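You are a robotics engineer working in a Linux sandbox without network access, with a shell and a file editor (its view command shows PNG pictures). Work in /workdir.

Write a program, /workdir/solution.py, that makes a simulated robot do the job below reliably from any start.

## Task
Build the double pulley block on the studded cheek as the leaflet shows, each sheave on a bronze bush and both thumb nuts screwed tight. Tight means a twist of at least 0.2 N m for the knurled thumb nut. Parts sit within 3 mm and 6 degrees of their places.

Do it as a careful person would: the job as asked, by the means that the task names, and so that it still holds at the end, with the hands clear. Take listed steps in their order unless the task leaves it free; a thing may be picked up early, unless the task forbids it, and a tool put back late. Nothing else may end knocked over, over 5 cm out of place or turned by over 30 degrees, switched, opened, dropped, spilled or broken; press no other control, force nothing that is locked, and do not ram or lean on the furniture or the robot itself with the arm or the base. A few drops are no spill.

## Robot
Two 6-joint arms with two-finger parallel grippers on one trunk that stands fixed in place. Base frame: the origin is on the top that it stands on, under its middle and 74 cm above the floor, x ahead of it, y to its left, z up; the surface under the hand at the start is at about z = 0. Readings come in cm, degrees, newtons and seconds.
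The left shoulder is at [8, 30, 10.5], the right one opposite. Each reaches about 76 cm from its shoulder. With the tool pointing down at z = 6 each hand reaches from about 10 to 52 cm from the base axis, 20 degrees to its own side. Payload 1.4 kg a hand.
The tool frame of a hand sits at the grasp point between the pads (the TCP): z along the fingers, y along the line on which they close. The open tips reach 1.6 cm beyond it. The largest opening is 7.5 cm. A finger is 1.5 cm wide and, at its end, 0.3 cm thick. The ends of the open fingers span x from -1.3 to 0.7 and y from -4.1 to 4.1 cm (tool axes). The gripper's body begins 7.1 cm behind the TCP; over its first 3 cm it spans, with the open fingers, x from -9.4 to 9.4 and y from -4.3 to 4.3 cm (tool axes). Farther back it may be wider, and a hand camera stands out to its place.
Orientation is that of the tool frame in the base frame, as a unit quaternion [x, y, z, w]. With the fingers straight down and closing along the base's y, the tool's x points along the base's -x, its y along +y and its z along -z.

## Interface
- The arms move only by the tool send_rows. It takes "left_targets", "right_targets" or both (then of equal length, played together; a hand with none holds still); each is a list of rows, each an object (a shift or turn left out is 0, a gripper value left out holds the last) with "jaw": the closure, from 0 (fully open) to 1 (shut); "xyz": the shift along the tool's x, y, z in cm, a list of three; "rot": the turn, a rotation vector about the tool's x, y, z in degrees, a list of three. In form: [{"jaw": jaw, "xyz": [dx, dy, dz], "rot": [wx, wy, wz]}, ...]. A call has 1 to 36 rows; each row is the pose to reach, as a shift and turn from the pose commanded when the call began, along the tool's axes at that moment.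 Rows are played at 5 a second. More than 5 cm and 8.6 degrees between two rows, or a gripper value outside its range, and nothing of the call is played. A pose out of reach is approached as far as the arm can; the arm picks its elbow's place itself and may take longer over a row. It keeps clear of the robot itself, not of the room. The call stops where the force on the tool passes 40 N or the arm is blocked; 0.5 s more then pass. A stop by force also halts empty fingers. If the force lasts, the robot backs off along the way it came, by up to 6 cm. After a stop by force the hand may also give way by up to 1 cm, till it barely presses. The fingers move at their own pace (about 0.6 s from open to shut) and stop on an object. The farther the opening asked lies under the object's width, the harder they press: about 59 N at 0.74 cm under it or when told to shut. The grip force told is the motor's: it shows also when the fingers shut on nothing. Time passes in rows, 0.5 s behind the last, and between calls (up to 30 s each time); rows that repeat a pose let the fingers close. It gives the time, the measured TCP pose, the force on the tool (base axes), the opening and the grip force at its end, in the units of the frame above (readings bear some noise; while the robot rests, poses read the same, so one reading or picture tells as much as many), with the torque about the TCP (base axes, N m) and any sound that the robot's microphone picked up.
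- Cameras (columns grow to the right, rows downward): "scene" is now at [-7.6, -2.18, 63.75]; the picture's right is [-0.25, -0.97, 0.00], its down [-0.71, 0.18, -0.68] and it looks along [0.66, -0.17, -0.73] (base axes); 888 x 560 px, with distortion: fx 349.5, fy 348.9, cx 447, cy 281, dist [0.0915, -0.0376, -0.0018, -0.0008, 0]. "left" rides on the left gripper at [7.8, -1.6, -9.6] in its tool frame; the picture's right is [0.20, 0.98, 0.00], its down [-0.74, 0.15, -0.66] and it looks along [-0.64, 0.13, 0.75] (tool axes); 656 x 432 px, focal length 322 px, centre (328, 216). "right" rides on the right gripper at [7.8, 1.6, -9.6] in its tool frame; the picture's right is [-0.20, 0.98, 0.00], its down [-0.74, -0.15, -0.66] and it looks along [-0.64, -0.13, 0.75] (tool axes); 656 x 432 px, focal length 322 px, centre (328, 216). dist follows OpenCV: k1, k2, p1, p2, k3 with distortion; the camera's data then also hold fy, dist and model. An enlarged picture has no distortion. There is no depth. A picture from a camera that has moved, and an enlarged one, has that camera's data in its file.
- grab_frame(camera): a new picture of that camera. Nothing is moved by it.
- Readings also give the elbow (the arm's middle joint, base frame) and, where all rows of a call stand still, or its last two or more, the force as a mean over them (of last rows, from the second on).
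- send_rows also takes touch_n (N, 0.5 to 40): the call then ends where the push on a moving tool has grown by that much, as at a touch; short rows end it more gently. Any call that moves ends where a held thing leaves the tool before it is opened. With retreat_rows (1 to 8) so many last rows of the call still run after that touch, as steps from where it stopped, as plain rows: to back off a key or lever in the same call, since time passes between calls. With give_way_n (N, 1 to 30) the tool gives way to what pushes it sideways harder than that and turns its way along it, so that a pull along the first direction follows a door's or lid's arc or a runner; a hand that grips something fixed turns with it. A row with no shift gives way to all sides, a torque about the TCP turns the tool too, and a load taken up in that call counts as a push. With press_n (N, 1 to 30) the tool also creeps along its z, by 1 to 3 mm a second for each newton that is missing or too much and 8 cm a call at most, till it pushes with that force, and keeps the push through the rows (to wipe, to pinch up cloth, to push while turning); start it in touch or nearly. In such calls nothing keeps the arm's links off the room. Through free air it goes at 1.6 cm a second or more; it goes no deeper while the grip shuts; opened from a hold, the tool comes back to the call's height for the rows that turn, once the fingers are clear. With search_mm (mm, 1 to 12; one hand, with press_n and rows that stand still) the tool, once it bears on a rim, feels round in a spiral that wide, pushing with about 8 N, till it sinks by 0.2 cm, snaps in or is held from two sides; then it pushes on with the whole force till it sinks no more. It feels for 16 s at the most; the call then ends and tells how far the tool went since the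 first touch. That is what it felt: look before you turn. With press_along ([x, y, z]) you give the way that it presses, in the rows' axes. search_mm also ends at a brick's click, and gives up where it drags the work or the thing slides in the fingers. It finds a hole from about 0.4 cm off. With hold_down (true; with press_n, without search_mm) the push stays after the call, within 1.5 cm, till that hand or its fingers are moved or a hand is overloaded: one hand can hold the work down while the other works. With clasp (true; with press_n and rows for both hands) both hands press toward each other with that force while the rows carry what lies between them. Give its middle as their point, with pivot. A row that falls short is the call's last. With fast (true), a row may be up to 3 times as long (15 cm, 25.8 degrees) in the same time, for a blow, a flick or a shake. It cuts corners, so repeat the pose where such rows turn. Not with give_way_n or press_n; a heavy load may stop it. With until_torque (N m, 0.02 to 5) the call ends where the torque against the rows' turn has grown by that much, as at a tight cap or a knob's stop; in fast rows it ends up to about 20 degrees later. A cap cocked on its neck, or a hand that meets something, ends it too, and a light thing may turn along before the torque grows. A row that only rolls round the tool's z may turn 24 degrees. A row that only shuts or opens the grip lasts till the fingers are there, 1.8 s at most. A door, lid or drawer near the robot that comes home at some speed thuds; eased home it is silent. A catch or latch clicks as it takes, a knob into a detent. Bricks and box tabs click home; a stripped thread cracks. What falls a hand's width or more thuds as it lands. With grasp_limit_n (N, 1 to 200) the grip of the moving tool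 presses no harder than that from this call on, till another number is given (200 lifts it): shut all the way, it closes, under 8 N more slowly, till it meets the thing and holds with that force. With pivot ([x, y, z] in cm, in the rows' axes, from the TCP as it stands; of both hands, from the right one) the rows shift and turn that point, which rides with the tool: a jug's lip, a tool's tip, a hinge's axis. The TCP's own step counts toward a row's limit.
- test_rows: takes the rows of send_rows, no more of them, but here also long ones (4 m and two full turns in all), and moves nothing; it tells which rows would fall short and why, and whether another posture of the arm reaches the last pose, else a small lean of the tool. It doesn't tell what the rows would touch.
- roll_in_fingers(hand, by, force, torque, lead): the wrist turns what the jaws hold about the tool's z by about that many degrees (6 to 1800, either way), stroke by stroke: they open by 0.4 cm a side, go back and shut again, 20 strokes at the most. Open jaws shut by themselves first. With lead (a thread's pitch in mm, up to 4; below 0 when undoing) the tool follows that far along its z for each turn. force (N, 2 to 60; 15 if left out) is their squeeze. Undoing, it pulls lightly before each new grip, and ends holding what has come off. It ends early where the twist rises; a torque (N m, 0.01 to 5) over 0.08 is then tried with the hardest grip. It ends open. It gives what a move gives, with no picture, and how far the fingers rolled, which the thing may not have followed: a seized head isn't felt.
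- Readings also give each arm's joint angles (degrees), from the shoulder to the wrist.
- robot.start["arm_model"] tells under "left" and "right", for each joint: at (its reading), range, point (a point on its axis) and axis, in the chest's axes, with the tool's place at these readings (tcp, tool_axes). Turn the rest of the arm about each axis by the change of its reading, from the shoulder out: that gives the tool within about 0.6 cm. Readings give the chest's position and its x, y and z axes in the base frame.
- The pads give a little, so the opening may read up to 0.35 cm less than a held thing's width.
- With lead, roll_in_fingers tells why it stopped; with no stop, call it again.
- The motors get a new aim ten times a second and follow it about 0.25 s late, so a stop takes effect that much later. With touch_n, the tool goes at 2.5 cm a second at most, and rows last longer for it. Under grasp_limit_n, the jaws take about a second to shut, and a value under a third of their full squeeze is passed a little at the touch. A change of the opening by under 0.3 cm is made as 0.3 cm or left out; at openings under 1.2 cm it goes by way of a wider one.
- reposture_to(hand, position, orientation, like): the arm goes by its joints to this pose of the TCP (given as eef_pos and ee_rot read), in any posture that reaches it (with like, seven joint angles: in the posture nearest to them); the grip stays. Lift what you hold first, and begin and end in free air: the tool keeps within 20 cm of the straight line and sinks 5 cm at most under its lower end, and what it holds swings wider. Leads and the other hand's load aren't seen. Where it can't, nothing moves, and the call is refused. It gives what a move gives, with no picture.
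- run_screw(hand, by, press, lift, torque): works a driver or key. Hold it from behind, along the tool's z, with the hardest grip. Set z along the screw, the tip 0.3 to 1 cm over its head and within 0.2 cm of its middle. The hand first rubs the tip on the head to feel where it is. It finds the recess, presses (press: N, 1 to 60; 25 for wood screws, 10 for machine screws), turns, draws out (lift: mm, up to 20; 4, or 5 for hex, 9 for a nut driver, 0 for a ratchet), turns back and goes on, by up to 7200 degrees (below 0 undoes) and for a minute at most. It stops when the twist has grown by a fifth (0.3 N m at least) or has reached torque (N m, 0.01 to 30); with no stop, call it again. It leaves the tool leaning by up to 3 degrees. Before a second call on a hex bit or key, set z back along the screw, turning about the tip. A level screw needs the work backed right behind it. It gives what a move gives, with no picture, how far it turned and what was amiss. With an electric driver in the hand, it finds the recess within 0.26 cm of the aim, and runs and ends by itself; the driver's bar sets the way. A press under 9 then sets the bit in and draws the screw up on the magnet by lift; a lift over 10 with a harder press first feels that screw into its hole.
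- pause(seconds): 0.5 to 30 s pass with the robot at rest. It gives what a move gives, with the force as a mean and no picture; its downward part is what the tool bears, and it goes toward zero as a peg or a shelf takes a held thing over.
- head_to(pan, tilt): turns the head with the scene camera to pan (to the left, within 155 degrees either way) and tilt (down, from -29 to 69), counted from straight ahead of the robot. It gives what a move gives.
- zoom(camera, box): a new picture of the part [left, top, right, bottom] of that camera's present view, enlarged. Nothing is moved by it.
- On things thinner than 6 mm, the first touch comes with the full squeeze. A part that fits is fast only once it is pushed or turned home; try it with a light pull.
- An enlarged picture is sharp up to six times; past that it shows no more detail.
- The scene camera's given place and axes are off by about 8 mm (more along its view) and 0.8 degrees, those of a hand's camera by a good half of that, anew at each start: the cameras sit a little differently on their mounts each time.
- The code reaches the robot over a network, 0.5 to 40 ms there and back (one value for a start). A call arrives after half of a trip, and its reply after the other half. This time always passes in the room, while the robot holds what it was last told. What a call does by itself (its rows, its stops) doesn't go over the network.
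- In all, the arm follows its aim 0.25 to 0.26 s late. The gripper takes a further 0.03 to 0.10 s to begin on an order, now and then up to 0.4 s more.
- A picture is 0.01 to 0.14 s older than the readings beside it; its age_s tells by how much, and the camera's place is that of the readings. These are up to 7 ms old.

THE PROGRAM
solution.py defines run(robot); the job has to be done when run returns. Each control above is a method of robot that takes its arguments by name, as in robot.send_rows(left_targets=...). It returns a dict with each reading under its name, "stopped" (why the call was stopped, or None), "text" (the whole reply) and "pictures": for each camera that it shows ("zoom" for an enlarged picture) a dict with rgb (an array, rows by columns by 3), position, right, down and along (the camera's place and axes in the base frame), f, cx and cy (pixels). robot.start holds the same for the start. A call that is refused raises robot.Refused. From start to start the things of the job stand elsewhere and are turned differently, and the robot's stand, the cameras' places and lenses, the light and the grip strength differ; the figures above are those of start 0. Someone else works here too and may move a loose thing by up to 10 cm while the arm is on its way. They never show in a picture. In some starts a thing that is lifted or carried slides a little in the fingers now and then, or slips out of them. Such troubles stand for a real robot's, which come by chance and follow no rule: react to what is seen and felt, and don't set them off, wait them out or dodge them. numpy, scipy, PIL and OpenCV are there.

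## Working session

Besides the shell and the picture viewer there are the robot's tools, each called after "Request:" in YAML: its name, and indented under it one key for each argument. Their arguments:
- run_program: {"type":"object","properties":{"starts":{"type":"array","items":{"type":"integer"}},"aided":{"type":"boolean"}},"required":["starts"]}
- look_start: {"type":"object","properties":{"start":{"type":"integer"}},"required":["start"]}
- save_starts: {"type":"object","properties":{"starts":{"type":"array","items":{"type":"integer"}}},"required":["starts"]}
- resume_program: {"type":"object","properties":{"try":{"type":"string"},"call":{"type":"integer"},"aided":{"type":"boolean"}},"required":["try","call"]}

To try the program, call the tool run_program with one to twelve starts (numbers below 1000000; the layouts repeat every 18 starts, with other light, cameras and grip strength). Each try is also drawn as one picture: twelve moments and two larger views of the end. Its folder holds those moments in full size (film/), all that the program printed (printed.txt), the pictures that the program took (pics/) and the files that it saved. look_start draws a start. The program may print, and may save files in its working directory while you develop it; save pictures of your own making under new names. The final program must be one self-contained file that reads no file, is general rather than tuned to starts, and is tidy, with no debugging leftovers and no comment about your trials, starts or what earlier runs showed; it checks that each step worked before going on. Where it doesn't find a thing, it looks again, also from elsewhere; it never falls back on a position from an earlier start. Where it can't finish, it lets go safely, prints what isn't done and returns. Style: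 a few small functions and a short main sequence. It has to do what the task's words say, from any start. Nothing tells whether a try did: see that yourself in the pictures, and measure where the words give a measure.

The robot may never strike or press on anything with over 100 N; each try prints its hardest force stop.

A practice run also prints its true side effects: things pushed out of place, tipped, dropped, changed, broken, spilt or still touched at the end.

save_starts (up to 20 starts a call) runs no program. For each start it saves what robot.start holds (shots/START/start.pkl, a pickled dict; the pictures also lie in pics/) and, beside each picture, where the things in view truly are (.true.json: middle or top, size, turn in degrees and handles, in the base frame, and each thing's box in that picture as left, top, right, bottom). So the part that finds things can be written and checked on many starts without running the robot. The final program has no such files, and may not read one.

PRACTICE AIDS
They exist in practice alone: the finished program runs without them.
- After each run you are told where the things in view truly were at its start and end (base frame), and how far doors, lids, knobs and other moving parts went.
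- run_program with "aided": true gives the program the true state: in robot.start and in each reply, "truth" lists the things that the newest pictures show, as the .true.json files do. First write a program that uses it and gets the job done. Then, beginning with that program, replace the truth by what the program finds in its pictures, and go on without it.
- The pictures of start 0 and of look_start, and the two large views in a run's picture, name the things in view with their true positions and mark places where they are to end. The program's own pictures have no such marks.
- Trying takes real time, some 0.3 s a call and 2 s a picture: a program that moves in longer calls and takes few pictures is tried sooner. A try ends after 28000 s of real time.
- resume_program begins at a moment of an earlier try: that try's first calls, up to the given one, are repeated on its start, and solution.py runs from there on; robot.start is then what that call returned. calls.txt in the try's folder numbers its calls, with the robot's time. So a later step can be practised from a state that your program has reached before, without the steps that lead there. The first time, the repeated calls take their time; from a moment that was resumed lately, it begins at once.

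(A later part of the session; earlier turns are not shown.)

```bash
cd /workdir; cat dev/src/40_hand.py dev/src/50_plan.py
```

```text
# ---------------------------------------------------------------- the hands

FULL_OPENING = 7.5


class Hand(Arm):
    """An arm with its camera. Its poses are true ones: it learns the errors of its joint readings."""

    def __init__(self, robot, side):
        super().__init__(side)
        self.robot, self.told, self.lens = robot, Arm(side), robot.start["pictures"][side]
        self.sightings, self.visit, self.load, self.held = [], 0, None, None
        self.note(robot.start)
        told_mount = inv(self.reading) @ camera_pose(self.lens)
        seen, _ = fit(View(self.lens, told_mount), fingers(self.opening), np.eye(4), [0.4] * 3 + [0.45] * 3, rounds=3)
        self.mount = inv(seen) @ told_mount

    def note(self, reply):
        self.reading = make_pose(reply[self.side + "_eef_pos"], Rotation.from_quat(reply[self.side + "_ee_rot"]))
        self.opening, self.aim = reply[self.side + "_opening"], self.reading
        return reply

    @property
    def joints(self):
        return self.told.joints_for(self.reading) + self.offsets

    @property
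    def pose(self):
        return self.tool_pose(self.joints)

    @property
    def solids(self):
        """The fingers and what they hold."""
        load = moved(self.load.shape, self.held) if self.load else []
        return moved(fingers(gripped_width(self.load.kind) if self.load else self.opening) + load, self.pose)

    def balls(self, opening=None):
        """Balls that cover the hand, opened at least that far, and its load."""
        balls = hand_balls(self.side, round(max(self.opening, opening or 0), 1))
        return np.vstack([balls, load_balls(self.load.kind, self.held)]) if self.load else balls

    def move(self, *targets, opening=None, pace=2.6, touching=False, **options):
        """Takes the tool through the targets, by pace cm a row at most.

        What a free move falls short by is made up for in the next one; after a move in touch it is not.
        """
        poses, limit = [self.aim], 22 if options.get("fast") else 8.3
        for target in targets:
            start, joints = poses[-1], np.clip(self.joints_for(target), *self.stops())
            step = difference(start, self.told.tool_pose(joints - self.offsets))
            count = int(max(norm(step[:3]) / pace, norm(step[3:]) / limit)) + 1
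            poses += [nudged(start, step * (row + 1) / count) for row in range(count)]
        jaw = {} if opening is None else {"jaw": float(np.clip(1 - opening / FULL_OPENING, 0, 1))}
        for first in range(0, len(poses) - 1, 36):
            steps = [difference(np.eye(4), inv(poses[first]) @ pose).tolist() for pose in poses[first + 1:first + 37]]
            rows = [{"xyz": step[:3], "rot": step[3:], **jaw} for step in steps]
            reply = self.note(self.robot.send_rows(**{self.side + "_targets": rows}, **options))
            if self.load and self.opening < gripped_width(self.load.kind) - 0.6:
                thing, self.load = self.load, None
                thing.lost = True
                raise Trouble(f"the {thing.kind} is not in the fingers")
            if reply["stopped"]:
                return reply
        if touching:
            self.aim = poses[-1]
        return reply

    def settle(self, target, tolerance=0.06):
        """Works the tool onto the target against the joints' friction."""
        for _ in range(5):
            miss = difference(self.pose, target)
            if norm(miss * [1, 1, 0.5, 0.04, 0.04, 0.06]) < tolerance:
                break
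            self.move(target)

    def lift(self, height):
        """Raises the fingertips, and any load, straight up to that height at least."""
        lowest = min(apply(self.pose, [0, 0, 1.6])[2], (self.pose @ self.held)[2, 3] if self.load else np.inf)
        if lowest < height - 0.5:
            self.move(shift(z=height - lowest) @ self.pose, pace=1.5)

    def set_opening(self, opening):
        self.visit += 1
        return self.move(self.pose, self.pose, opening=opening)

    def look(self, point, span):
        """An enlarged picture that shows about span cm round the point."""
        box = View(self.lens, self.pose @ self.mount).box_round(point, span)
        return View(self.robot.zoom(camera=self.side, box=box)["pictures"]["zoom"], self.pose @ self.mount)

    def learn(self, name, seen, height):
        """Corrects the joint offsets by the sighting of a thing that stands upright at a known height."""
        in_tool = inv(self.pose) @ seen
        del self.sightings[16:-40]
        self.sightings.append((f"{name} {self.visit}", self.joints - self.offsets, in_tool, height))
        groups = np.array([sighting[0] for sighting in self.sightings])
        same = groups[:, None] == groups

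        def misfit(offsets):
            poses = np.array([self.tool_pose(joints + offsets) @ local for _, joints, local, _ in self.sightings])
            wander = poses[:, :2, 3] - same @ poses[:, :2, 3] / same.sum(1, keepdims=True)
            heights = poses[:, 2, 3] - [sighting[3] for sighting in self.sightings]
            return np.r_[wander.ravel() / 0.1, heights / 0.12, poses[:, :2, 2].ravel() / 0.006,
                         offsets / [1, 1, 1, 2, 2, 3]]

        self.offsets = least_squares(misfit, self.offsets, loss="soft_l1", max_nfev=4).x
        return self.pose @ in_tool
# ---------------------------------------------------------------- planning

PARKED = {side: np.array([swing, -30.0, 122.0, -15.0, 0.0, 0.0]) for side, swing in (("left", 60), ("right", -60))}
PAD = np.array([-0.1, 0.0, 1.05])
DOWN, CAMERA_SLANT = turn("y", 180), 25
NUT_OPENING, FORK_OPENING, NUT_SEAT, PITCH, TWIST = 4.2, 2.9, 6.25, 0.125, 0.35


@functools.lru_cache(maxsize=None)
def hand_balls(side, opening):
    """Balls (x, y, z, radius) that cover the hand and a margin round it, in the tool frame."""
    balls = []
    for z in (1.6, 1.2, 0.7, 0.1, -0.6, -1.4, -2.2, -3.1, -4.0, -4.8, -5.6):
        back, thick = (np.interp(z, Finger.HEIGHTS, sizes) for sizes in (Finger.BACKS, Finger.THICKS))
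        for x, y in itertools.product(np.linspace(back, Finger.FRONT, int(3 + 0.5 * (1.6 - z))), (0, thick)):
            balls += [(x, sign * (opening / 2 + y), z, 0.08 + 0.06 * (1.6 - z)) for sign in (-1, 1)]
    balls += [(x, y, -7.6, 1.8) for x in np.linspace(-9, -0.5, 5) for y in np.linspace(-3.3, 3.3, 4)]
    balls += [(-4.4, 0, z, 3.6) for z in (-11, -14, -17)]
    balls += list(np.linspace((0, 0, -12.5, 1.2), (7.8, 1.6 if side == "right" else -1.6, -9.6, 1.7), 5))
    return np.array(balls)


def load_balls(kind, held):
    """Balls that cover a held part and a margin round it, in the tool frame."""
    points = np.vstack([apply(held @ solid.pose, line[::3]) for solid in SHAPES[kind] for line in solid.lines([99, 0, 0])])
    return np.c_[points, np.full(len(points), 0.5)]


def body(arm, joints, balls):
    """The balls of hand and forearm in the base frame."""
    _, elbow, forearm, tool = arm.links(joints)
    line = np.vstack([np.linspace(elbow[:3, 3], forearm[:3, 3], 5), apply(forearm, [[0, 0, -WRIST], [4, 0, -WRIST]])])
    return np.vstack([np.c_[apply(tool, balls[:, :3]), balls[:, 3]], np.c_[line, np.full(len(line), 4.6)]])


def nearness(gaps):
    """A cost that grows as a gap closes, and is endless where it has."""
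    return np.where(gaps > 0, np.maximum(1.5 - gaps, 0) ** 2, np.inf)


def crowding(bodies, solids):
    """For each body the cost of its nearness to the bench and to the solids."""
    bodies = np.asarray(bodies)
    cost = np.where((bodies[..., 2] > bodies[..., 3]).all(1), 0.0, np.inf)
    for solid in solids:
        points, reach = apply(inv(solid.pose), bodies[..., :3]), bodies[..., 3:] + 1.5
        near = ((points > solid.low - reach) & (points < solid.high + reach)).all(-1)
        gaps = np.full(near.shape, 1.5)
        gaps[near] = solid.gap(points[near]) - bodies[near, 3]
        cost += nearness(gaps.min(1))
    return cost


@functools.lru_cache(maxsize=None)
def robot_solids(side):
    """The arms' feet, and the other arm as it is parked."""
    other = Arm("left" if side == "right" else "right")
    shoulder, elbow, forearm, tool = (link[:3, 3] for link in other.links(PARKED[other.side]))
    line = np.vstack([np.linspace(a, b, 8) for a, b in ((shoulder, elbow), (elbow, forearm), (forearm, tool))])
    feet = [Round([(5.5, 0), (5.5, 14)]).moved(shift(x, y)) for x, y, _ in BASES.values()]
    return feet + [Balls(np.c_[line, np.full(len(line), 7.0)])]


def hindrance(arm, postures, balls, solids):
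    """For each posture the cost of coming near the solids, the arm itself or the other arm's parking place."""
    bodies = np.array([body(arm, posture, balls) for posture in postures])
    hands = np.array([apply(inv(arm.links(posture)[0]), points[:len(balls), :3]) for posture, points in zip(postures, bodies)])
    from_upper_arm = (norm(np.minimum(hands, [np.inf, np.inf, 0]), axis=2) - balls[:, 3]).min(1)
    stretch = 0.005 * np.maximum(40 - np.asarray(postures)[:, 2], 0) ** 2
    return crowding(bodies, solids + robot_solids(arm.side)) + nearness(from_upper_arm - 5.2) + stretch


def rate(arm, options, balls, solids):
    """The cost of each option, a list of tool poses that the arm has to take."""
    joints, (low, high) = np.array([[arm.joints_for(pose) for pose in poses] for poses in options]), arm.stops(0.5)
    slacks = np.minimum(joints - low, high - joints).min((1, 2))
    costs = np.where(slacks > 0, 0.03 * np.maximum(10 - slacks, 0) ** 2 + 0.002 * abs(joints[:, 0, 5]), np.inf)
    usable = np.isfinite(costs)
    for postures in np.swapaxes(joints[usable], 0, 1) if usable.any() else ():
        costs[usable] += hindrance(arm, postures, balls, solids)
    return costs


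def grasp_for(thing, yaw, lean):
    """A tool pose in the thing's frame that puts the pads on its middle, as far as what it lies on allows."""
    raised = thing.toppled or thing.pose[2, 3] > 1.2
    corner = (1.6 - PAD[2]) * np.cos(np.radians(lean)) + 0.6 * abs(np.sin(np.radians(lean)))
    height = 4.8 if thing.kind == "cheek" else max(height_of(thing.kind) / 2, 0 if raised else corner + 0.2)
    return shift(z=height) @ turn("z", yaw) @ turn("y", -lean) @ DOWN @ shift(*-PAD) @ shift(z=-0.2 * thing.toppled)


def hover_for(thing, grasp):
    """The grasp drawn back along the fingers until they are above all low things."""
    rise = max(thing.pose[2, 3] + height_of(thing.kind), 2.6) + 1.5 - apply(grasp, [0, 0, 1.6])[2]
    return grasp @ shift(z=-rise / max(-grasp[2, 2], 0.5))


def approach_opening(kind):
    return min(gripped_width(kind) + 1.3, 7.1)


def pick_options(arms, thing, solids):
    """The ways to pick the thing up as (cost, arm, grasp in the thing's frame), the best first.

    A toppled thing is best seen aslant on the way down, which shows its tilt.
    """
    yaws = (0, 180) if thing.kind in PLATES[1:] else range(0, 360, 10)
    leans = {lean: 0.1 * abs(lean) for lean in (0, 6, 12, 18, 24, 30, 35, 40, 44, 47, -10, -20, -30, -40)}
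    if thing.toppled:
        leans = {lean: 0.1 * abs(abs(lean + CAMERA_SLANT) - 55) for lean in range(-75, 71, 5)}
    ways = [(grasp_for(thing, yaw, lean), cost) for yaw in yaws for lean, cost in leans.items()]
    ways = [(local, cost) for local, cost in ways if abs((thing.pose @ local)[2, 1]) < 0.25]
    paths = [[pose, shift(z=1) @ pose, hover_for(thing, pose)] for pose in (thing.pose @ local for local, _ in ways)]
    options = []
    for arm in arms:
        costs = rate(arm, paths, hand_balls(arm.side, approach_opening(thing.kind)), solids)
        costs += 0.03 * norm(thing.middle - arm.base)
        options += [(cost + extra, arm, local) for cost, (local, extra) in zip(costs, ways) if cost < np.inf]
    return sorted(options, key=FIRST)


def resting_height(held):
    """How far above its seat a held part is let go, so that the fingertips stay clear."""
    return max(0.25 - apply(inv(held), [[-0.6, 0, 1.6], [0.6, 0, 1.6]])[:, 2].min(), 0.1)


def viewing_pose(side, kind, over):
    """The tool pose from which the camera sees the block past the held part."""
    return shift(z=0.4) @ over @ shift(y=(4 if side == "left" else -4) if kind in PLATES else 0)


def seat_option(arm, kind, held, seat, solids):
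    """The best turn of the seat about its axis for putting the held part on it, or None."""
    yaws = (0, 180) if kind in PLATES else range(0, 360, 10)
    paths, viewing = [], []
    for yaw in yaws:
        low = seat @ turn("z", yaw) @ inv(held)
        over = shift(z=(2.0 if kind == "cheek" else STUD_TOP + 0.5) - seat[2, 3]) @ low
        paths.append([shift(z=resting_height(held)) @ low, over])
        viewing.append(arm.joints_for(shift(z=0.3) @ viewing_pose(arm.side, kind, over)))
    balls = hand_balls(arm.side, round(gripped_width(kind) + 0.8, 1))
    costs = rate(arm, paths, balls, solids) + hindrance(arm, viewing, np.vstack([balls, load_balls(kind, held)]), solids)
    if kind == "hook plate":
        hooks = [np.c_[apply(seat @ turn("z", yaw), circle(2.3, 0) + [10.8, 0, 0]), np.full(52, 0.7)] for yaw in yaws]
        costs += crowding(hooks, solids)
    return yaws[costs.argmin()] if costs.min() < np.inf else None


def detours(arm, start, goal):
    """Pairs of postures to pass between two others, with a cost: low and short ones first, then any."""
    def via(joints, height, drawn_in):
        pose = arm.tool_pose(joints)
        outward = pose[:2, 3] - arm.base[:2]
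        return arm.joints_for(shift(*(-outward * drawn_in / norm(outward)), max(height - pose[2, 3], 0)) @ pose)

    top, random = max(arm.tool_pose(start)[2, 3], arm.tool_pose(goal)[2, 3]), np.random.default_rng()
    for rise, first, last in itertools.product((0, 3, 7, 12), (0, 8), (0, 8)):
        yield 0.1 * rise + 0.05 * (first + last), via(start, top + rise, first), via(goal, top + rise, last)
    for _ in range(200):
        yield 3, *(via(end, top + random.uniform(0, 12), random.uniform(-4, 10)) + random.normal(0, [10, 0, 0, 6, 0, 25])
                   for end in (start, goal))


def route(arm, start, goal, balls, solids):
    """Tool poses a row apart along a free way between two postures."""
    best, least = (np.inf, None), hindrance(arm, [goal], balls, solids)[0]
    for extra, *vias in detours(arm, start, goal) if least < np.inf else ():
        if best[0] < least + extra + 0.5:
            break
        corners, postures = [start, *np.clip(vias, *arm.stops(3)), goal], [start]
        for a, b in zip(corners, corners[1:]):
            length = norm(arm.tool_pose(a)[:3, 3] - arm.tool_pose(b)[:3, 3])
            spin = abs(b - a)[[0, 4, 5]].sum() + abs((b - a)[1:4].sum())
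            postures += list(np.linspace(a, b, int(max(length / 2.5, spin / 7, abs(b - a)[:3].max() / 4)) + 2)[1:])
        on_the_way = [posture for posture in postures[1:-1] if abs(posture - start).max() > 3] + [goal]
        best = min(best, (hindrance(arm, on_the_way, balls, solids).max() + extra, postures), key=FIRST)
    if best[0] == np.inf:
        raise Trouble("there is no free way for the arm")
    return [arm.tool_pose(posture) for posture in best[1][1:]]


def work_spot(block, solids):
    """The pose for the cheek where both arms reach it and there is room round it; its own if that will do."""
    spots = [block.pose] + [shift(x, y) @ turn("z", yaw) for x in np.arange(16, 33, 1.5)
                            for y in np.arange(-12, 13, 1.5) for yaw in range(0, 180, 15)]
    rim = np.array([[x, y, 0.9] for x, y in ((-5, 0), (-2.5, 1), (0, 1.3), (2.5, 1), (5, 0), (2.5, -1), (0, -1.3), (-2.5, -1))])
    points = np.array([apply(spot, rim) for spot in spots])
    studs = points[:, [0, 4]]
    reach = np.max([norm(studs[..., :2] - base[:2], axis=2).max(1) for base in BASES.values()], axis=0)
    costs = 0.3 * np.maximum(reach - 39, 0) ** 2 + 0.3 * np.maximum(18 - norm(studs, axis=2).min(1), 0) ** 2
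    for solid in solids:
        wanted = 14 if solid.high[2] > 8 else 6
        costs += np.maximum(wanted - solid.gap(apply(inv(solid.pose), points)).min(1), 0) ** 2
    costs += [spot[0, 0] ** 2 for spot in spots]
    costs[0] -= 2
    return spots[costs.argmin()]


def free_spot(arm, kind, held, solids):
    """A pose for a held part on a free piece of the bench, as upright as the fingers allow."""
    rim = np.vstack([load_balls(kind, held)[:, :3], [[-0.6, 0, 1.6], [0.6, 0, 1.6]]])
    tools = [shift(*arm.base[:2]) @ turn("z", swing) @ shift(out) @ turn("y", -lean) @ DOWN
             for swing in range(-60, 61, 6) for out in range(28, 45, 4) for lean in range(-35, 46, 10)]
    tools = [shift(z=-apply(tool, rim)[:, 2].min()) @ tool for tool in tools]
    costs = rate(arm, [[shift(z=0.6) @ tool] for tool in tools], hand_balls(arm.side, approach_opening(kind)), solids)
    costs += [0.1 * tilt_of(tool @ held) + 0.03 * abs(tool[1, 3]) for tool in tools]
    for solid in solids:
        room = solid.gap(apply(inv(solid.pose), [(tool @ held)[:3, 3] for tool in tools])) - SHAPES[kind][0].radius
        costs += 0.5 * np.maximum(7 - room, 0) ** 2
    return tools[costs.argmin()] @ held


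def nut_grip(arm, nut, roll):
    """The upright tool pose that grips a nut on its stud, with the wrist rolled that far."""
    return shift(*nut[:2, 3], nut[2, 3] + 1.9) @ turn("z", arm.swing_to(nut[:2, 3]) + roll) @ DOWN


def screwing_plan(arms, nut, other, solids):
    """The arm that turns the nut and the rolls of its stroke; the other arm and its pose astride the other nut."""
    away = np.degrees(np.arctan2(*(other - nut)[1::-1, 3]))
    forks = [shift(*other[:3, 3]) @ turn("z", away + yaw) @ shift(-1.2, 0, 0.25 + 0.58 * np.sin(np.radians(lean)))
             @ turn("y", lean) @ turn("z", roll) @ DOWN @ shift(z=-1.6)
             for yaw in range(-45, 46, 15) for lean in range(25, 76, 5) for roll in (0, 180)]
    rolls, plans = np.arange(100, -101, -10), []
    for arm, helper in itertools.permutations(arms):
        grips, balls = [nut_grip(arm, nut, roll) for roll in rolls], hand_balls(arm.side, NUT_OPENING)
        usable = rate(arm, [[shift(z=0.6) @ grip] for grip in grips], balls, solids) < np.inf
        worker = [Balls(np.vstack([body(arm, arm.joints_for(shift(z=z) @ grip), balls) for z in (0, 3)])) for grip in grips]
        costs = rate(helper, [[fork, shift(z=3) @ fork] for fork in forks], hand_balls(helper.side, NUT_OPENING), solids)
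        for cost, fork in zip(costs, forks):
            if cost < np.inf:
                held = body(helper, helper.joints_for(fork), hand_balls(helper.side, FORK_OPENING))
                free = usable & [(solid.gap(held[:, :3]) - held[:, 3]).min() > 0.8 for solid in worker]
                stroke = max((rolls[free & (np.cumsum(~free) == run)] for run in range(len(rolls))), key=len)
                if len(stroke) > 4:
                    askew = abs(fork[:2, 1] @ turn("z", away)[:2, 0])
                    plans.append((cost + 60 / len(stroke) + 2 * askew**2 + 2 * fork[2, 2], arm, stroke, helper, fork))
    if not plans:
        raise Trouble("there is no room to turn the nut")
    return min(plans, key=FIRST)[1:]
```

```bash
cd /workdir; cat dev/src/60_survey.py
```

```text
# ---------------------------------------------------------------- the bench

class Bench:
    """The robot's hands and what is known of the things before it."""

    def __init__(self, robot):
        self.robot, self.things = robot, [Thing("pole", np.eye(4))]
        self.hands = {side: Hand(robot, side) for side in BASES}
        self.scene_error, self.refuted, self.pending, self.setbacks = np.eye(4), [], None, 0

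    def all(self, *kinds):
        return [thing for thing in self.things if thing.kind in kinds]

    @property
    def block(self):
        return self.all("cheek")[0]

    @property
    def holder(self):
        return next((hand for hand in self.hands.values() if hand.load), None)

    def other(self, hand):
        return next(other for other in self.hands.values() if other is not hand)

    def solids(self, *but):
        return [solid for thing in self.things if thing not in but for solid in thing.solids]

    def correct(self, seen, drift):
        """Shifts all that only the scene camera has seen toward the drift of one thing, unless that was moved."""
        step = shift(*0.6 * drift * (norm(drift) < 2.5))
        self.scene_error = step @ self.scene_error
        for thing in self.things:
            if thing is not seen and thing.kind not in ("pole", "cheek"):
                thing.pose = step @ thing.pose


def drive(bench, hand, goal, opening=None):
    """Takes the hand to the goal by a free way."""
    other, opening = bench.other(hand), None if hand.load else opening
    solids = bench.solids(hand.load) + [Balls(body(other, other.joints, other.balls()))]
    for _ in range(2):
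        way = route(hand, hand.joints, hand.joints_for(goal), hand.balls(opening), solids)
        if hand.move(*way, opening=opening)["stopped"]:
            break
        if norm(difference(hand.pose, goal) * [1, 1, 1, 0.1, 0.1, 0.1]) < 3:
            return hand.settle(goal, 0.4)
    raise Trouble(f"the {hand.side} arm did not get there")


def park(bench, hand):
    parked = hand.tool_pose(PARKED[hand.side] + [0, 0, 0, 0, 0, 90 if hand.load else 0])
    if norm(difference(hand.pose, parked)[:3]) > 3:
        drive(bench, hand, parked)


def travel(bench, hand, goal, opening=None):
    """Takes the hand to the goal, with the other arm out of the way."""
    park(bench, bench.other(hand))
    drive(bench, hand, goal, opening)


# ---------------------------------------------------------------- measuring with the hand cameras

VIEWPOINTS = [(0, 0, 1, -5), (0, 0, 1, 5), (60, 0, 2, 0), (0, 20, 3, 0), (-60, 0, 2, 0)]  # roll, lean, ahead, aside


def spread_for(thing, shifted, tilted):
    return [shifted] * 3 + [tilted, tilted, tilted if thing.kind in OBLONG or tilt_of(thing.pose) > 8 else 0]


def in_the_way(bench, thing):
    """The solids that may hide the thing."""
    hands = bench.hands.values()
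    return [solid for hand in hands for solid in hand.solids] + bench.solids(thing, *(hand.load for hand in hands))


def locate(view, thing, reach, blockers):
    """The thing's pose in the view, within reach of where it was, and the quality of that fit."""
    start = levelled(thing.pose, thing.pose[2, 3]) if thing.parts else thing.pose
    turns = [nudged(start, [0, 0, 0, 0, 0, yaw]) for yaw in (range(-12, 13, 4) if thing.kind in OBLONG else [0])]
    guesses = [start] + [pose for _, pose in (search(view, thing.shape, turns, reach, 3, blockers) if reach else [])]
    spread = [0.2, 0.2, 0.2, 0.15, 0.15, 2] if thing.parts else spread_for(thing, 0.2, 2)
    return max((fit(view, thing.shape, guess, spread, blockers) for guess in guesses), key=LAST)


def leaning_fits(view, stand, blockers=()):
    """Fits of a washer that leans on either post of a stand in that pose; the post tells its place even edge-on."""
    shape, blockers = SHAPES["washer"], list(blockers) + moved(SHAPES["stand"], stand)
    rings = [[stand @ shift(x) @ turn("z", yaw) @ LEANING for yaw in range(0, 360, 6)] for x in POSTS]
    return [fit(view, shape, guess, [0.1, 0.1, 0.1, 2, 2, 2], blockers)
            for ring in rings for _, guess in search(view, shape, ring, 0.25, 1, blockers)]


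def sight(bench, hand, thing, reach=0.0, least=0.5):
    """Measures the thing's pose with the hand's camera, and gives its drift."""
    view = hand.look(thing.middle, 2.4 * thing.shape[0].high[0] + 2 * reach + 2)
    fits = [locate(view, thing, reach, in_the_way(bench, thing))]
    for stand in bench.all("stand") if thing.kind == "washer" and thing.toppled and reach else ():
        place, _ = locate(view, stand, 3.5, hand.solids)
        fits += [(pose, quality + 0.05) for pose, quality in leaning_fits(view, place, hand.solids)]
    pose, quality = max(fits, key=LAST)
    if quality < least:
        thing.lost = True
        bench.refuted.append(copy.copy(thing))
        raise Trouble(f"the {thing.kind} is not where it was")
    if tilt_of(thing.pose) < 8 and not thing.parts:
        pose = hand.learn(id(thing), pose, thing.level)
    drift, thing.pose = pose[:2, 3] - thing.pose[:2, 3], pose
    return drift


def glance(bench, hand):
    """Corrects the block's place by what the camera sees of it past the load."""
    block = bench.block
    view = hand.look(block.middle, 17)
    pose, quality = fit(view, block.shape, block.pose, [0.15, 0.15, 0, 0, 0, 0], in_the_way(bench, block))
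    if quality > 0.45:
        block.pose = pose


def check_hold(hand):
    """Measures how the load sits in the fingers."""
    load = Thing(hand.load.kind, hand.held)
    view = hand.look(apply(hand.pose, load.middle), 2.4 * load.shape[0].high[0] + 3)
    view.pose, centred = hand.mount, shift(y=-load.middle[1]) @ hand.held
    fits = [fit(view, load.shape, centred, [0.2 * wide, 0.1, 0.2 * wide, 3, 3 * wide, 3], fingers(gripped_width(load.kind)), rounds)
            for wide, rounds in ((1, 2), (3, 4))]
    pose, quality = fits[fits[1][1] > fits[0][1] + 0.05]
    if quality < 0.45:
        raise Trouble(f"the {load.kind} has shifted in the fingers")
    hand.held = pose


def check_seat(bench, hand, part):
    """Measures the block and how high the part lies on it, which has to be about as high as its seat."""
    block, play = bench.block, 0.3 if part.kind == "nut" else 0.15
    sight(bench, hand, block, 1.5)
    seated = Thing(part.kind, block.pose @ part.pose)
    view = hand.look(seated.middle, 2.4 * seated.shape[0].high[0] + 3)
    others = moved(SHAPES["cheek"] + [solid for other in block.parts if other is not part for solid in other.solids], block.pose)
    pose, quality = fit(view, seated.shape, seated.pose, [0.08, 0.08, play, 1, 1, 0], in_the_way(bench, block) + others)
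    height = (inv(block.pose) @ pose)[2, 3]
    if quality < (0.48 if part.kind == "nut" else 0.56) or abs(height - part.pose[2, 3]) > 2.3 * play:
        raise Trouble(f"the {part.kind} is not on its seat")
    return height


def visit(bench, hand, thing, number):
    """Takes the hand to one of the postures from which it sees the thing; it leans out if the thing is far."""
    roll, lean, ahead, aside = VIEWPOINTS[number % len(VIEWPOINTS)]
    above = shift(*thing.middle[:2], 5) @ turn("z", hand.swing_to(thing.middle))
    poses = [above @ turn("y", -lean - more) @ turn("z", roll) @ DOWN @ shift(ahead, aside, -6.5) for more in range(0, 41, 8)]
    costs = rate(hand, [[pose] for pose in poses], hand.balls(FULL_OPENING), bench.solids(hand.load)) + range(len(poses))
    if costs.min() == np.inf:
        raise Trouble(f"the {hand.side} hand cannot get a view of the {thing.kind}")
    travel(bench, hand, poses[costs.argmin()], FULL_OPENING)


def calibrate(bench):
    """Looks at the cheek from several postures, which shows the errors of each arm's readings and of its place."""
    places = []
    for hand in bench.hands.values():
        hand.visit, misses = hand.visit + 1, 0
        for number in range(len(VIEWPOINTS)):
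            try:
                visit(bench, hand, bench.block, number)
                sight(bench, hand, bench.block, 2.0)
            except Trouble:
                misses += 1
                if misses > 2:
                    raise
        places.append(bench.block.pose[:2, 3].copy())
    bench.block.pose[:2, 3] = np.mean(places, axis=0)
    for hand, place in zip(bench.hands.values(), places):
        hand.base[:2] += np.clip(bench.block.pose[:2, 3] - place, -1.5, 1.5)


# ---------------------------------------------------------------- finding the things

COUNTS = {"cheek": 1, "hook plate": 1, "top cheek": 1, "stand": 1, "sheave": 2, "nut": 2, "washer": 2, "bush": 2, "spacer": 4}
LOOKOUTS = [(25, 0, 7.5), (-15, -100, 7.5), (-105, 100, 0.5), (-70, 0, 7.5), (-25, 0, 7.5)]  # swing, roll, opening


def slid(pose, eye, height):
    """The pose slid along the line of sight to that height."""
    ray = pose[:3, 3] - eye
    return shift(*ray * (height - pose[2, 3]) / ray[2]) @ pose


def find_leaflet(view):
    """The leaflet stands where a pale face of its size, turned to the robot, stands out most."""
    pale = cv2.morphologyEx(view.lab[..., 0] - norm(view.lab[..., 1:], axis=2), cv2.MORPH_CLOSE, np.ones((15, 15)))
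    pale, guesses = cv2.GaussianBlur(pale, (0, 0), 2), []
    border = np.array([(a, 0, b) for end in (-1, 1) for step in np.linspace(-1, 1, 9) for a, b in ((end, step), (step, end))])
    rings = [apply(LEAFLET_FACE.pose, border * [21 + by, 0, 14.85 + by] + [0, 0, 14.85]) for by in (-1.5, 1.5)]
    places = np.array(list(itertools.product(np.arange(20, 90, 1.2), np.arange(-60, 60, 1.2), [0])))
    for yaw in range(-180, 1, 3):
        inside, outside = (view.sample(view.pixels(places[:, None] + apply(turn("z", yaw), ring)), pale) for ring in rings)
        scores = np.tanh((inside - outside) / 25).mean(1)
        guesses.append((scores.max(), shift(*places[scores.argmax()]) @ turn("z", yaw)))
    score, guess = max(guesses, key=FIRST)
    if score < 0.35:
        raise Trouble("the leaflet is not in view")
    pose, _ = fit(view, [LEAFLET_FACE], guess, [0.8, 0.8, 0.8, 0.5, 0.5, 2], rounds=3)
    return Thing("leaflet", levelled(slid(pose, view.eye, 0.9), 0))


def scene_look(bench, box):
    picture = bench.robot.zoom(camera="scene", box=box)["pictures"]["zoom"]
    return View(picture, bench.scene_error @ camera_pose(picture))


def bench_views(bench, hand=None):
    """Enlarged pictures (middle, half width, view) of the squares of the bench that a camera shows."""
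    lens = hand.lens if hand else bench.robot.grab_frame(camera="scene")["pictures"]["scene"]
    whole = View(lens, hand.pose @ hand.mount if hand else camera_pose(lens))
    if not bench.all("leaflet"):
        bench.things.append(find_leaflet(scene_look(bench, [0, 0, *whole.size.tolist()])))
    squares = [np.array([x, y, 0.0]) for x in range(-10, 71, 20) for y in range(-80, 81, 20)]
    squares = [middle for middle in squares if whole.shows(middle) and norm(middle[:2] - whole.eye[:2]) < 1.6 * whole.eye[2]
               and min(norm(middle - base) for base in BASES.values()) < 72
               and apply(inv(bench.all("leaflet")[0].pose), middle)[1] < 24]
    return [(middle, 10, hand.look(middle, 30) if hand else scene_look(bench, whole.box_round(middle, 30))) for middle in squares]


def stand_view(bench, number):
    """A close look at the washers' stand, with the camera's pose taken from the stand."""
    stand = bench.all("stand")[0]
    hand = min(bench.hands.values(), key=lambda hand: norm(stand.middle - hand.base))
    visit(bench, hand, stand, number)
    view = hand.look(stand.middle, 18)
    view.pose = stand.pose @ inv(locate(view, stand, 3.5, hand.solids)[0]) @ view.pose
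    return stand.pose[:3, 3], 5, view


def outlooks(bench, missing):
    """Sets of pictures of the bench, each from elsewhere or with an arm elsewhere, for as long as things are missing."""
    yield bench_views(bench)
    for number in (2, 4, 3):
        with contextlib.suppress(Trouble):
            if "washer" in missing() and bench.all("stand"):
                yield [stand_view(bench, number)]
    for (swing, roll, opening), (side, sign) in itertools.product(LOOKOUTS, (("right", 1), ("left", -1))):
        with contextlib.suppress(Trouble):
            hand = bench.hands[side]
            if missing():
                joints = [sign * (swing + 6 * bench.setbacks * (-1) ** bench.setbacks), -5, 98, -8, 0, sign * roll]
                travel(bench, hand, hand.tool_pose(joints), opening)
                yield bench_views(bench)
            if missing():
                yield bench_views(bench, hand)


def shows_face(pose, eye):
    return abs(pose[:3, 2] @ (pose[:3, 3] - eye)) > 0.3 * norm(pose[:3, 3] - eye)


def candidates(views, shape, turns, blockers):
    """The best (merit, pose, view) for the shape, which lies in one of the given turns."""
    guesses, height = [], shape[0].high[2] if tilt_of(turns[0]) < 8 else 1.8
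    for middle, half, view in views:
        count = int(half * height / (0.15 * view.eye[2])) + 1
        for x, y in itertools.product((np.arange(count) * 2 + 1 - count) * half / count, repeat=2):
            poses = [pose for pose in shift(*middle + [x, y, 0]) @ turns if shows_face(pose, view.eye)]
            guesses += [(score, pose, view) for score, pose in (search(view, shape, poses, half / count + 0.2, 3) if poses else [])]
    guesses = ((score, pose, view) for score, pose, view in sorted(guesses, key=FIRST, reverse=True)
               if not hidden(pose[None, :3, 3] + [0, 0, 1], view.eye, blockers))
    for score, guess, view in itertools.islice(guesses, 20 if shape[0].high[0] < 2 else 8):
        pose, quality = fit(view, shape, guess, [0.2, 0.2, 0.3, 1, 1, 3 if len(turns) > 1 else 0], rounds=1)
        yield score + quality, pose, view


def hook_mismatch(view, pose):
    """How far the colour where the hook would be differs from that of the plate."""
    body = view.sample(view.pixels(apply(pose, circle(1.5, 0.8) + [2.3, 0, 0]))[None])[0]
    hook = view.sample(view.pixels(apply(pose, HOOK_LINE))[None])[0]
    return np.percentile(norm((hook - np.median(body, axis=0)) * [0.5, 1, 1], axis=1), 70)


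def metal_mismatch(view, kind, pose):
    """From 0 to 1, how far a part is from the colour of its metal: yellow for bronze and brass, grey for steel."""
    ring = apply(pose, circle(0.8 * SHAPES[kind][0].high[0], height_of(kind) / 2))
    yellow = np.median(view.sample(view.pixels(ring)[None])[0, :, 2])
    excess = {"bush": 22 - yellow, "nut": 22 - yellow, "spacer": yellow - 12, "washer": yellow - 12}
    return np.clip(excess.get(kind, 0) / 15, 0, 1)


def finds_of(bench, views, kind, toppled):
    """Likely (merit, kind, pose, eye) for things of the kind, upright or toppled. A top cheek may be the hook plate."""
    known = bench.block if kind == "cheek" and bench.all(kind) else Thing(kind, np.eye(4))
    height = {"top cheek": 1.8, "washer": 1.5}.get(kind, 0)
    turns = [shift(z=height) @ turn("z", yaw_of(known.pose) + yaw) for yaw in (range(-90, 90, 9) if kind in OBLONG else [0])]
    if toppled:
        turns = [shift(z=1.4) @ turn("z", yaw) @ turn("y", 90) @ shift(z=-height_of(kind) / 2) for yaw in range(0, 180, 15)]
    for stand in bench.all("stand") if toppled and kind == "washer" else ():
        for view in (view for middle, half, view in views if abs(stand.middle - middle)[:2].max() < half + 1):
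            yield from ((1.5 * quality, kind, pose, view.eye) for pose, quality in leaning_fits(view, stand.pose)
                        if quality > 0.65 and shows_face(pose, view.eye))
    for merit, pose, view in candidates(views, known.shape, turns, bench.all("leaflet")[0].solids):
        merit -= 0.1 * toppled + 0.4 * metal_mismatch(view, kind, pose)
        if merit > (0.68 if kind == "stand" or known.parts else 0.95):
            yield merit, kind, pose, view.eye
            for end in (pose, pose @ turn("z", 180)) if kind == "top cheek" else ():
                if hook_mismatch(view, end) < 12:
                    yield merit - hook_mismatch(view, end) / 10, "hook plate", end, view.eye


def laid_down(kind, pose, eye, things):
    """The thing, slid along the line of sight until it rests on what is beneath it."""
    dip = SHAPES[kind][0].high[0] * np.sin(np.radians(tilt_of(pose))) * (tilt_of(pose) > 8)
    racks = [thing.solids[0] for thing in things if thing.kind == "rack"]
    props = [(2.2, post) for thing in things if thing.kind == "stand" and not dip for post in thing.solids[1:]]
    props += [(0.8, thing.solids[0]) for thing in things if thing.kind in ("stand", "rack")]
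    if kind in PLATES[1:]:
        props = [(1.8, rack) for rack in racks or [Box([-200, -200, 0], [200, 200, 1])]]
    for level, prop in props:
        resting = slid(pose, eye, level + dip)
        if (abs(apply(inv(prop.pose), resting[:3, 3]) - (prop.high + prop.low) / 2) < (prop.high - prop.low) / 2)[:2].all():
            return Thing(kind, levelled(resting, level))
    return Thing(kind, levelled(slid(pose, eye, dip), 0))


def sort_out(bench, finds, things, wanted):
    """Adds to the things the best finds that neither overlap nor hide each other, as many of each kind as wanted."""
    def rank(find):
        merit, kind, pose, _ = find
        doubts = sum(old.kind == kind and apart(old.pose, pose) < 2.5 and abs(tilt_of(old.pose) - tilt_of(pose)) < 20
                     for old in bench.refuted)
        return (OBLONG + (kind,)).index(kind), 0.15 * doubts - merit

    def distinct(thing, other):
        one_view = thing.kind == "washer" or norm(eyes[thing] - eyes.get(other, 0)) < 1
        return norm(other.middle - thing.middle) > (1.3 if other.kind != thing.kind else 3 if one_view else 5.5)

    eyes = {}
    for _, kind, pose, eye in sorted(finds, key=rank):
        thing = laid_down(kind, pose, eye, things)
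        eyes[thing] = eye
        rim = apply(thing.pose, circle(0.8 * SHAPES[kind][0].high[1], SHAPES[kind][0].high[2]))
        screens = [solid for other in things for solid in other.solids if solid.high[2] < 50]
        if (sum(other.kind == kind for other in things) < wanted[kind] and hidden(rim, eye, screens).mean() < 0.6
                and all(distinct(thing, other) for other in things if other.kind not in ("rack", "stand"))):
            things = things + [thing]
            if kind == "cheek" and bench.all(kind):
                thing.parts = bench.block.parts
            if kind == "hook plate" and all(other.kind != "rack" for other in things):
                things.append(Thing("rack", shift(z=-1.8) @ thing.pose))
    return things


def survey(bench, needed=tuple(COUNTS)):
    """Finds the block and the loose parts, and looks again from elsewhere for any needed ones that are missing."""
    loads = [hand.load for hand in bench.hands.values() if hand.load]
    taken = loads + [part for block in bench.all("cheek") for part in block.parts]
    wanted = {kind: count - sum(thing.kind == kind for thing in taken) for kind, count in COUNTS.items()}
    earlier = [(0, thing.kind, thing.pose, thing.middle + [0, 0, 40]) for thing in bench.things
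               if thing.kind in wanted and thing not in loads and (thing.kind == "cheek" or not thing.lost)]
    finds, fixtures = [], [thing for thing in bench.all("rack", "stand", "cheek") if not thing.lost and thing not in loads]
    found = fixtures

    def missing():
        return [kind for kind, count in wanted.items() if sum(thing.kind == kind for thing in found) < count]

    for views in outlooks(bench, lambda: set(missing()) & set(needed)):
        hands = [solid for hand in bench.hands.values() if hand.load for solid in hand.solids[2:]]
        for toppled in (False, True):
            for kind in sorted({kind.replace("hook plate", "top cheek") for kind in missing()} - set(OBLONG if toppled else ())):
                finds += [find for find in finds_of(bench, views, kind, toppled)
                          if not hidden(apply(find[2], circle(0.6, height_of(kind))), find[3], hands).any()]
            found = sort_out(bench, finds + earlier, bench.all("pole", "leaflet") + fixtures, wanted)
            bench.things = found + loads
    if not bench.all("cheek"):
        raise Trouble("the cheek is nowhere to be seen")
```

```bash
cd /workdir; cat dev/src/70_job.py; cat dev/sol_dev.py; cat dev/build.py
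```

```text
# ---------------------------------------------------------------- handling the parts

def choose_grasp(bench, thing, seat):
    """The hand and the grasp that serve both for picking the thing up and for putting it on its seat."""
    solids = bench.solids(thing)
    options = pick_options(bench.hands.values(), Thing(thing.kind, levelled(thing.pose, thing.level)), solids)
    luck = np.random.default_rng(bench.setbacks).uniform(0, bench.setbacks, len(options))
    for index in np.argsort(luck + [cost for cost, _, _ in options])[:60]:
        _, hand, local = options[index]
        if thing.toppled or seat_option(hand, thing.kind, inv(local), seat, solids) is not None:
            return hand, local
    raise Trouble(f"there is no way to grip the {thing.kind}")


def pick(bench, thing, seat):
    """Picks the thing up in a way that suits the seat, and gives the hand that holds it."""
    for _ in range(3):
        hand, local = choose_grasp(bench, thing, seat)
        travel(bench, hand, hover_for(thing, thing.pose @ local), approach_opening(thing.kind))
        drift = sight(bench, hand, thing, 3 + 0.5 * bench.setbacks)
        bench.correct(thing, drift)
        if norm(drift) < 0.7:
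            break
    hand.settle(hover_for(thing, thing.pose @ local), 0.15)
    sight(bench, hand, thing)
    grasp = thing.pose @ local
    hand.move(shift(z=0.3) @ grasp, pace=1.0)
    hand.settle(grasp, 0.08)
    if thing.kind == "washer" and thing.pose[2, 3] < 1.2 and not thing.toppled:
        hand.move(shift(z=-0.45) @ grasp, touching=True)
    held = inv(hand.pose) @ thing.pose
    hand.set_opening(0)
    hand.load, hand.held = thing, shift(y=-(held @ shift(z=height_of(thing.kind) / 2))[1, 3]) @ held
    hand.move(shift(z=1.4) @ grasp, pace=0.7)
    hand.settle(hover_for(thing, grasp), 0.3)
    return hand


def let_go(hand):
    """Opens the fingers a little and lifts them straight up, clear of the studs."""
    if hand.load:
        thing, hand.load = hand.load, None
        thing.pose = hand.pose @ hand.held
        hand.set_opening(gripped_width(thing.kind) + 0.8)
    hand.lift(STUD_TOP + 1.4)


def set_down(bench, hand, spot):
    """Puts the load down on the bench."""
    down, bench.pending = spot @ inv(hand.held), None
    travel(bench, hand, shift(z=3) @ down)
    hand.settle(shift(z=0.5) @ down, 0.2)
    hand.move(shift(z=-0.4) @ down, pace=0.4, touching=True)
    if difference(down, hand.pose)[2] > 1:
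        raise Trouble(f"the {hand.load.kind} did not get down to the bench")
    let_go(hand)


def put_away(bench, hand):
    """Puts a plate back where it was, and any other load upright on a free piece of the bench."""
    thing = hand.load
    if thing.kind in PLATES:
        return set_down(bench, hand, thing.pose)
    set_down(bench, hand, free_spot(hand, thing.kind, hand.held, bench.solids(thing)))
    thing.pose, thing.level = shift(*thing.middle[:2]), 0.0


def move_cheek(bench):
    """Brings the cheek to a free place that both arms reach."""
    block = bench.block
    spot = work_spot(block, bench.solids(block))
    if spot is not block.pose:
        hand = bench.holder or pick(bench, block, spot)
        check_hold(hand)
        set_down(bench, hand, spot @ turn("z", seat_option(hand, "cheek", hand.held, spot, bench.solids(block)) or 0))
        sight(bench, hand, block, 1.0)


def thread_on(bench, hand, seat):
    """Lowers the load over the tip of its stud, axle or bush, and on to its seat."""
    kind, block = hand.load.kind, bench.block
    entry = {"bush": AXLE_TOP, "sheave": seat[2, 3] + height_of("bush")}.get(kind, STUD_TOP) - seat[2, 3]

    def aim(height):
        return block.pose @ shift(z=height) @ seat @ inv(hand.held)

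    hand.settle(viewing_pose(hand.side, kind, aim(STUD_TOP + 0.5 - seat[2, 3])), 0.2)
    for _ in range(4):
        hand.settle(viewing_pose(hand.side, kind, aim(entry + 0.4)), 0.15)
        check_hold(hand)
        sight(bench, hand, block, 0.5)
        hand.move(aim(entry + 0.5), pace=1.0)
        for _ in range(5):
            hand.settle(aim(entry + 0.35), 0.06)
            glance(bench, hand)
            if norm(difference(hand.pose, aim(entry + 0.35))[:2]) < 0.1:
                break
        low = aim(entry - 0.9)
        for radius in (0, 0.15, 0.25):
            hand.move(*[shift(x, y) @ low for x, y, _ in circle(radius, 0)[::2] if radius], low, pace=0.4, touching=True)
            if difference(aim(entry), hand.pose)[2] < -0.5:
                rest = aim(resting_height(hand.held))
                for _ in range(3):
                    if difference(rest, hand.pose)[2] > 0.15 and kind != "nut":
                        hand.aim = hand.reading
                        hand.move(rest, pace=0.8)
                return
        hand.settle(aim(entry + 0.7), 0.2)
    raise Trouble(f"the {kind} does not go on")


def put_on(bench, hand, seat):
    """Carries the load to the block and leaves it on its seat."""
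    thing, block = hand.load, bench.block
    check_hold(hand)
    yaw = seat_option(hand, thing.kind, hand.held, block.pose @ seat, bench.solids(thing))
    if yaw is None:
        raise Trouble(f"there is no way to put the {thing.kind} on")
    seat = seat @ turn("z", yaw)
    over = block.pose @ shift(z=STUD_TOP + 0.5 - seat[2, 3]) @ seat @ inv(hand.held)
    travel(bench, hand, viewing_pose(hand.side, thing.kind, over))
    sight(bench, hand, block, 2.5)
    bench.pending = Thing(thing.kind, seat)
    thread_on(bench, hand, seat)
    let_go(hand)
    bench.things.remove(thing)


def confirm(bench, hand):
    """Counts the pending part as part of the block, if the hand's camera sees it on its seat."""
    part = bench.pending
    bench.block.parts.append(part)
    try:
        height = check_seat(bench, hand, part)
    except Trouble:
        bench.block.parts.remove(part)
        raise
    bench.pending = None
    if part.kind == "nut":
        part.pose[2, 3] = height


def add_part(bench, kind, seat):
    """Fetches a part and puts it on its seat, unless an earlier attempt has left it there."""
    block, hand = bench.block, bench.holder
    if bench.pending and not hand:
        looker = list(bench.hands.values())[bench.setbacks % 2]
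        try:
            visit(bench, looker, block, bench.setbacks)
            return confirm(bench, looker)
        except Trouble:
            if sum(thing.kind == kind for thing in bench.things + block.parts) < COUNTS[kind]:
                raise
    if not bench.all(kind):
        raise Trouble(f"no {kind} is to be seen")
    thing = hand.load if hand else min(bench.all(kind), key=lambda thing: apart(thing.pose, block.pose))
    hand = hand or pick(bench, thing, block.pose @ seat)
    if thing.toppled:
        put_away(bench, hand)
        hand = pick(bench, thing, block.pose @ seat)
    put_on(bench, hand, seat)
    confirm(bench, hand)


# ---------------------------------------------------------------- screwing the nuts tight

def steady(bench, hand, fork):
    """Sets the fingers astride a nut, in a pose given in the block's frame, so that the block cannot turn."""
    block = bench.block
    travel(bench, hand, shift(z=3) @ block.pose @ fork, NUT_OPENING)
    sight(bench, hand, block, 1.5, least=0.4)
    hand.settle(shift(z=2.5) @ block.pose @ fork, 0.15)
    hand.move(block.pose @ fork, pace=1.0)
    hand.settle(block.pose @ fork, 0.15)
    hand.set_opening(FORK_OPENING)


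def stroke(hand, nut, home, rolls):
    """Grips the nut, turns it through the rolls while keeping it near home, and lets go.

    Gives the angle, and whether the twist ended the stroke.
    """
    back = shift(*np.clip(home - nut[:2, 3], -0.4, 0.4))
    grips = [nut_grip(hand, back @ nut, roll) for roll in np.linspace(rolls[0], rolls[-1], (rolls[0] - rolls[-1]) // 7)]
    first = nut_grip(hand, nut, rolls[0])
    hand.settle(shift(z=difference(first, hand.pose)[2]) @ first, 0.3)
    hand.settle(first, 0.15)
    hand.set_opening(0)
    if abs(hand.opening - gripped_width("nut")) > 0.6:
        raise Trouble("the nut is not in the fingers")
    before = hand.joints[5]
    stopped = hand.move(*grips[1:], touching=True, until_torque=TWIST)["stopped"]
    angle, twisted = abs(hand.joints[5] - before), "torque" in (stopped or "") and hand.opening > 2
    hand.set_opening(NUT_OPENING)
    hand.move(*grips[int(angle / 7.5) // 2 * 2::-2], fast=True)
    return angle, twisted


def tighten(bench, at_hook):
    """Screws a nut down and tight with one hand while the other steadies the block."""
    block = bench.block
    hook = next(part for part in block.parts if part.kind == "hook plate")
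    nut, other = sorted(block.parts[-2:], key=lambda nut: nut.pose[0, 3] * hook.pose[0, 0], reverse=at_hook)
    seat = block.pose @ shift(nut.pose[0, 3], 0, NUT_SEAT)
    hand, rolls, helper, fork = screwing_plan(bench.hands.values(), seat, block.pose @ other.pose, bench.solids())
    steady(bench, helper, inv(block.pose) @ fork)
    drive(bench, hand, shift(z=2.5) @ nut_grip(hand, block.pose @ nut.pose, rolls[0]), NUT_OPENING)
    sight(bench, hand, block, 1.5)
    home, turned, stops = (block.pose @ nut.pose)[:2, 3], 0, 0
    while stops < 2:
        if turned > 3600:
            raise Trouble("the nut does not come tight")
        angle, stopped = stroke(hand, block.pose @ nut.pose, home, rolls)
        sight(bench, hand, block, 1.5)
        nut.pose[2, 3] = max(nut.pose[2, 3] - PITCH * angle / 360, NUT_SEAT)
        turned, stops = turned + max(angle, 30), (stops + 1) * stopped
    hand.lift(STUD_TOP + 1.4)
    nut.pose[2, 3] = check_seat(bench, hand, nut)
    if nut.pose[2, 3] > NUT_SEAT + 0.2:
        raise Trouble("the nut has stuck above its seat")
    nut.pose[2, 3] = NUT_SEAT
    clear_hands(bench, put_back=False)


# ---------------------------------------------------------------- the job

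STACK = [("bush", 0, 0.8), ("sheave", 0, 0.8), ("spacer", 1, 0.8), ("spacer", -1, 0.8), ("hook plate", 0, 2.6),
         ("bush", 0, 3.4), ("sheave", 0, 3.4), ("spacer", 1, 3.4), ("spacer", -1, 3.4), ("top cheek", 0, 5.2),
         ("washer", 1, 6.0), ("washer", -1, 6.0), ("nut", 1, 7.0), ("nut", -1, 7.0)]
STEPS = [("finding the cheek", functools.partial(survey, needed=["cheek"])), ("placing the cheek", move_cheek),
         ("measuring the cheek", calibrate), ("finding the parts", survey)]
STEPS += [(f"putting on a {kind}", functools.partial(add_part, kind=kind, seat=shift(stud * STUD_X, 0, height)))
          for kind, stud, height in STACK]
STEPS += [("tightening a nut", functools.partial(tighten, at_hook=at_hook)) for at_hook in (False, True)]


def make_room(bench):
    """Draws the arms in and swings them aside, and turns the head to the bench."""
    for hand in bench.hands.values():
        corners = [hand.joints, PARKED[hand.side] * [0, 1, 1, 1, 1, 1], PARKED[hand.side]]
        hand.move(*[hand.tool_pose(joints) for a, b in zip(corners, corners[1:]) for joints in np.linspace(a, b, 6)[1:]])
    bench.robot.head_to(pan=bench.robot.start["head pan, tilt"][0], tilt=54)


def clear_hands(bench, put_back):
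    """Lifts the hands off the work and parks them. A load is kept or put back on the bench."""
    for hand in sorted(bench.hands.values(), key=lambda hand: hand.pose[2, 2]):
        if not hand.load and hand.opening < NUT_OPENING - 0.3:
            hand.set_opening(hand.opening + 1.2)
        hand.lift(STUD_TOP + 1.4)
        if hand.load and put_back:
            put_away(bench, hand)
        park(bench, hand)


def attempt(bench, step):
    """Tries the step until it works; after each setback it looks over the bench anew."""
    for bench.setbacks in range(6):
        try:
            if bench.setbacks:
                clear_hands(bench, put_back=bench.setbacks % 2 == 0)
                survey(bench)
            step(bench)
            return True
        except Exception as trouble:
            print("Setback:", trouble)
    return False


def run(robot):
    bench = Bench(robot)
    make_room(bench)
    left = list(itertools.dropwhile(lambda step: attempt(bench, step[1]), STEPS))
    with contextlib.suppress(Trouble, robot.Refused):
        clear_hands(bench, put_back=True)
    print("Not done: " + ", ".join(name for name, _ in left) if left else "The block is built and both nuts are tight.")
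import sys; sys.path.insert(0,'/workdir/dev')
from harness import *
def run(robot): full(robot)
import glob,sys
parts=sorted(glob.glob('/workdir/dev/src/*.py'))
text='\n\n\n'.join(open(f).read().strip('\n') for f in parts)+'\n'
open('/workdir/dev/lib.py','w').write(text)
if 'final' in sys.argv: open('/workdir/solution.py','w').write(text)
print(len(text.splitlines()),'lines')
```

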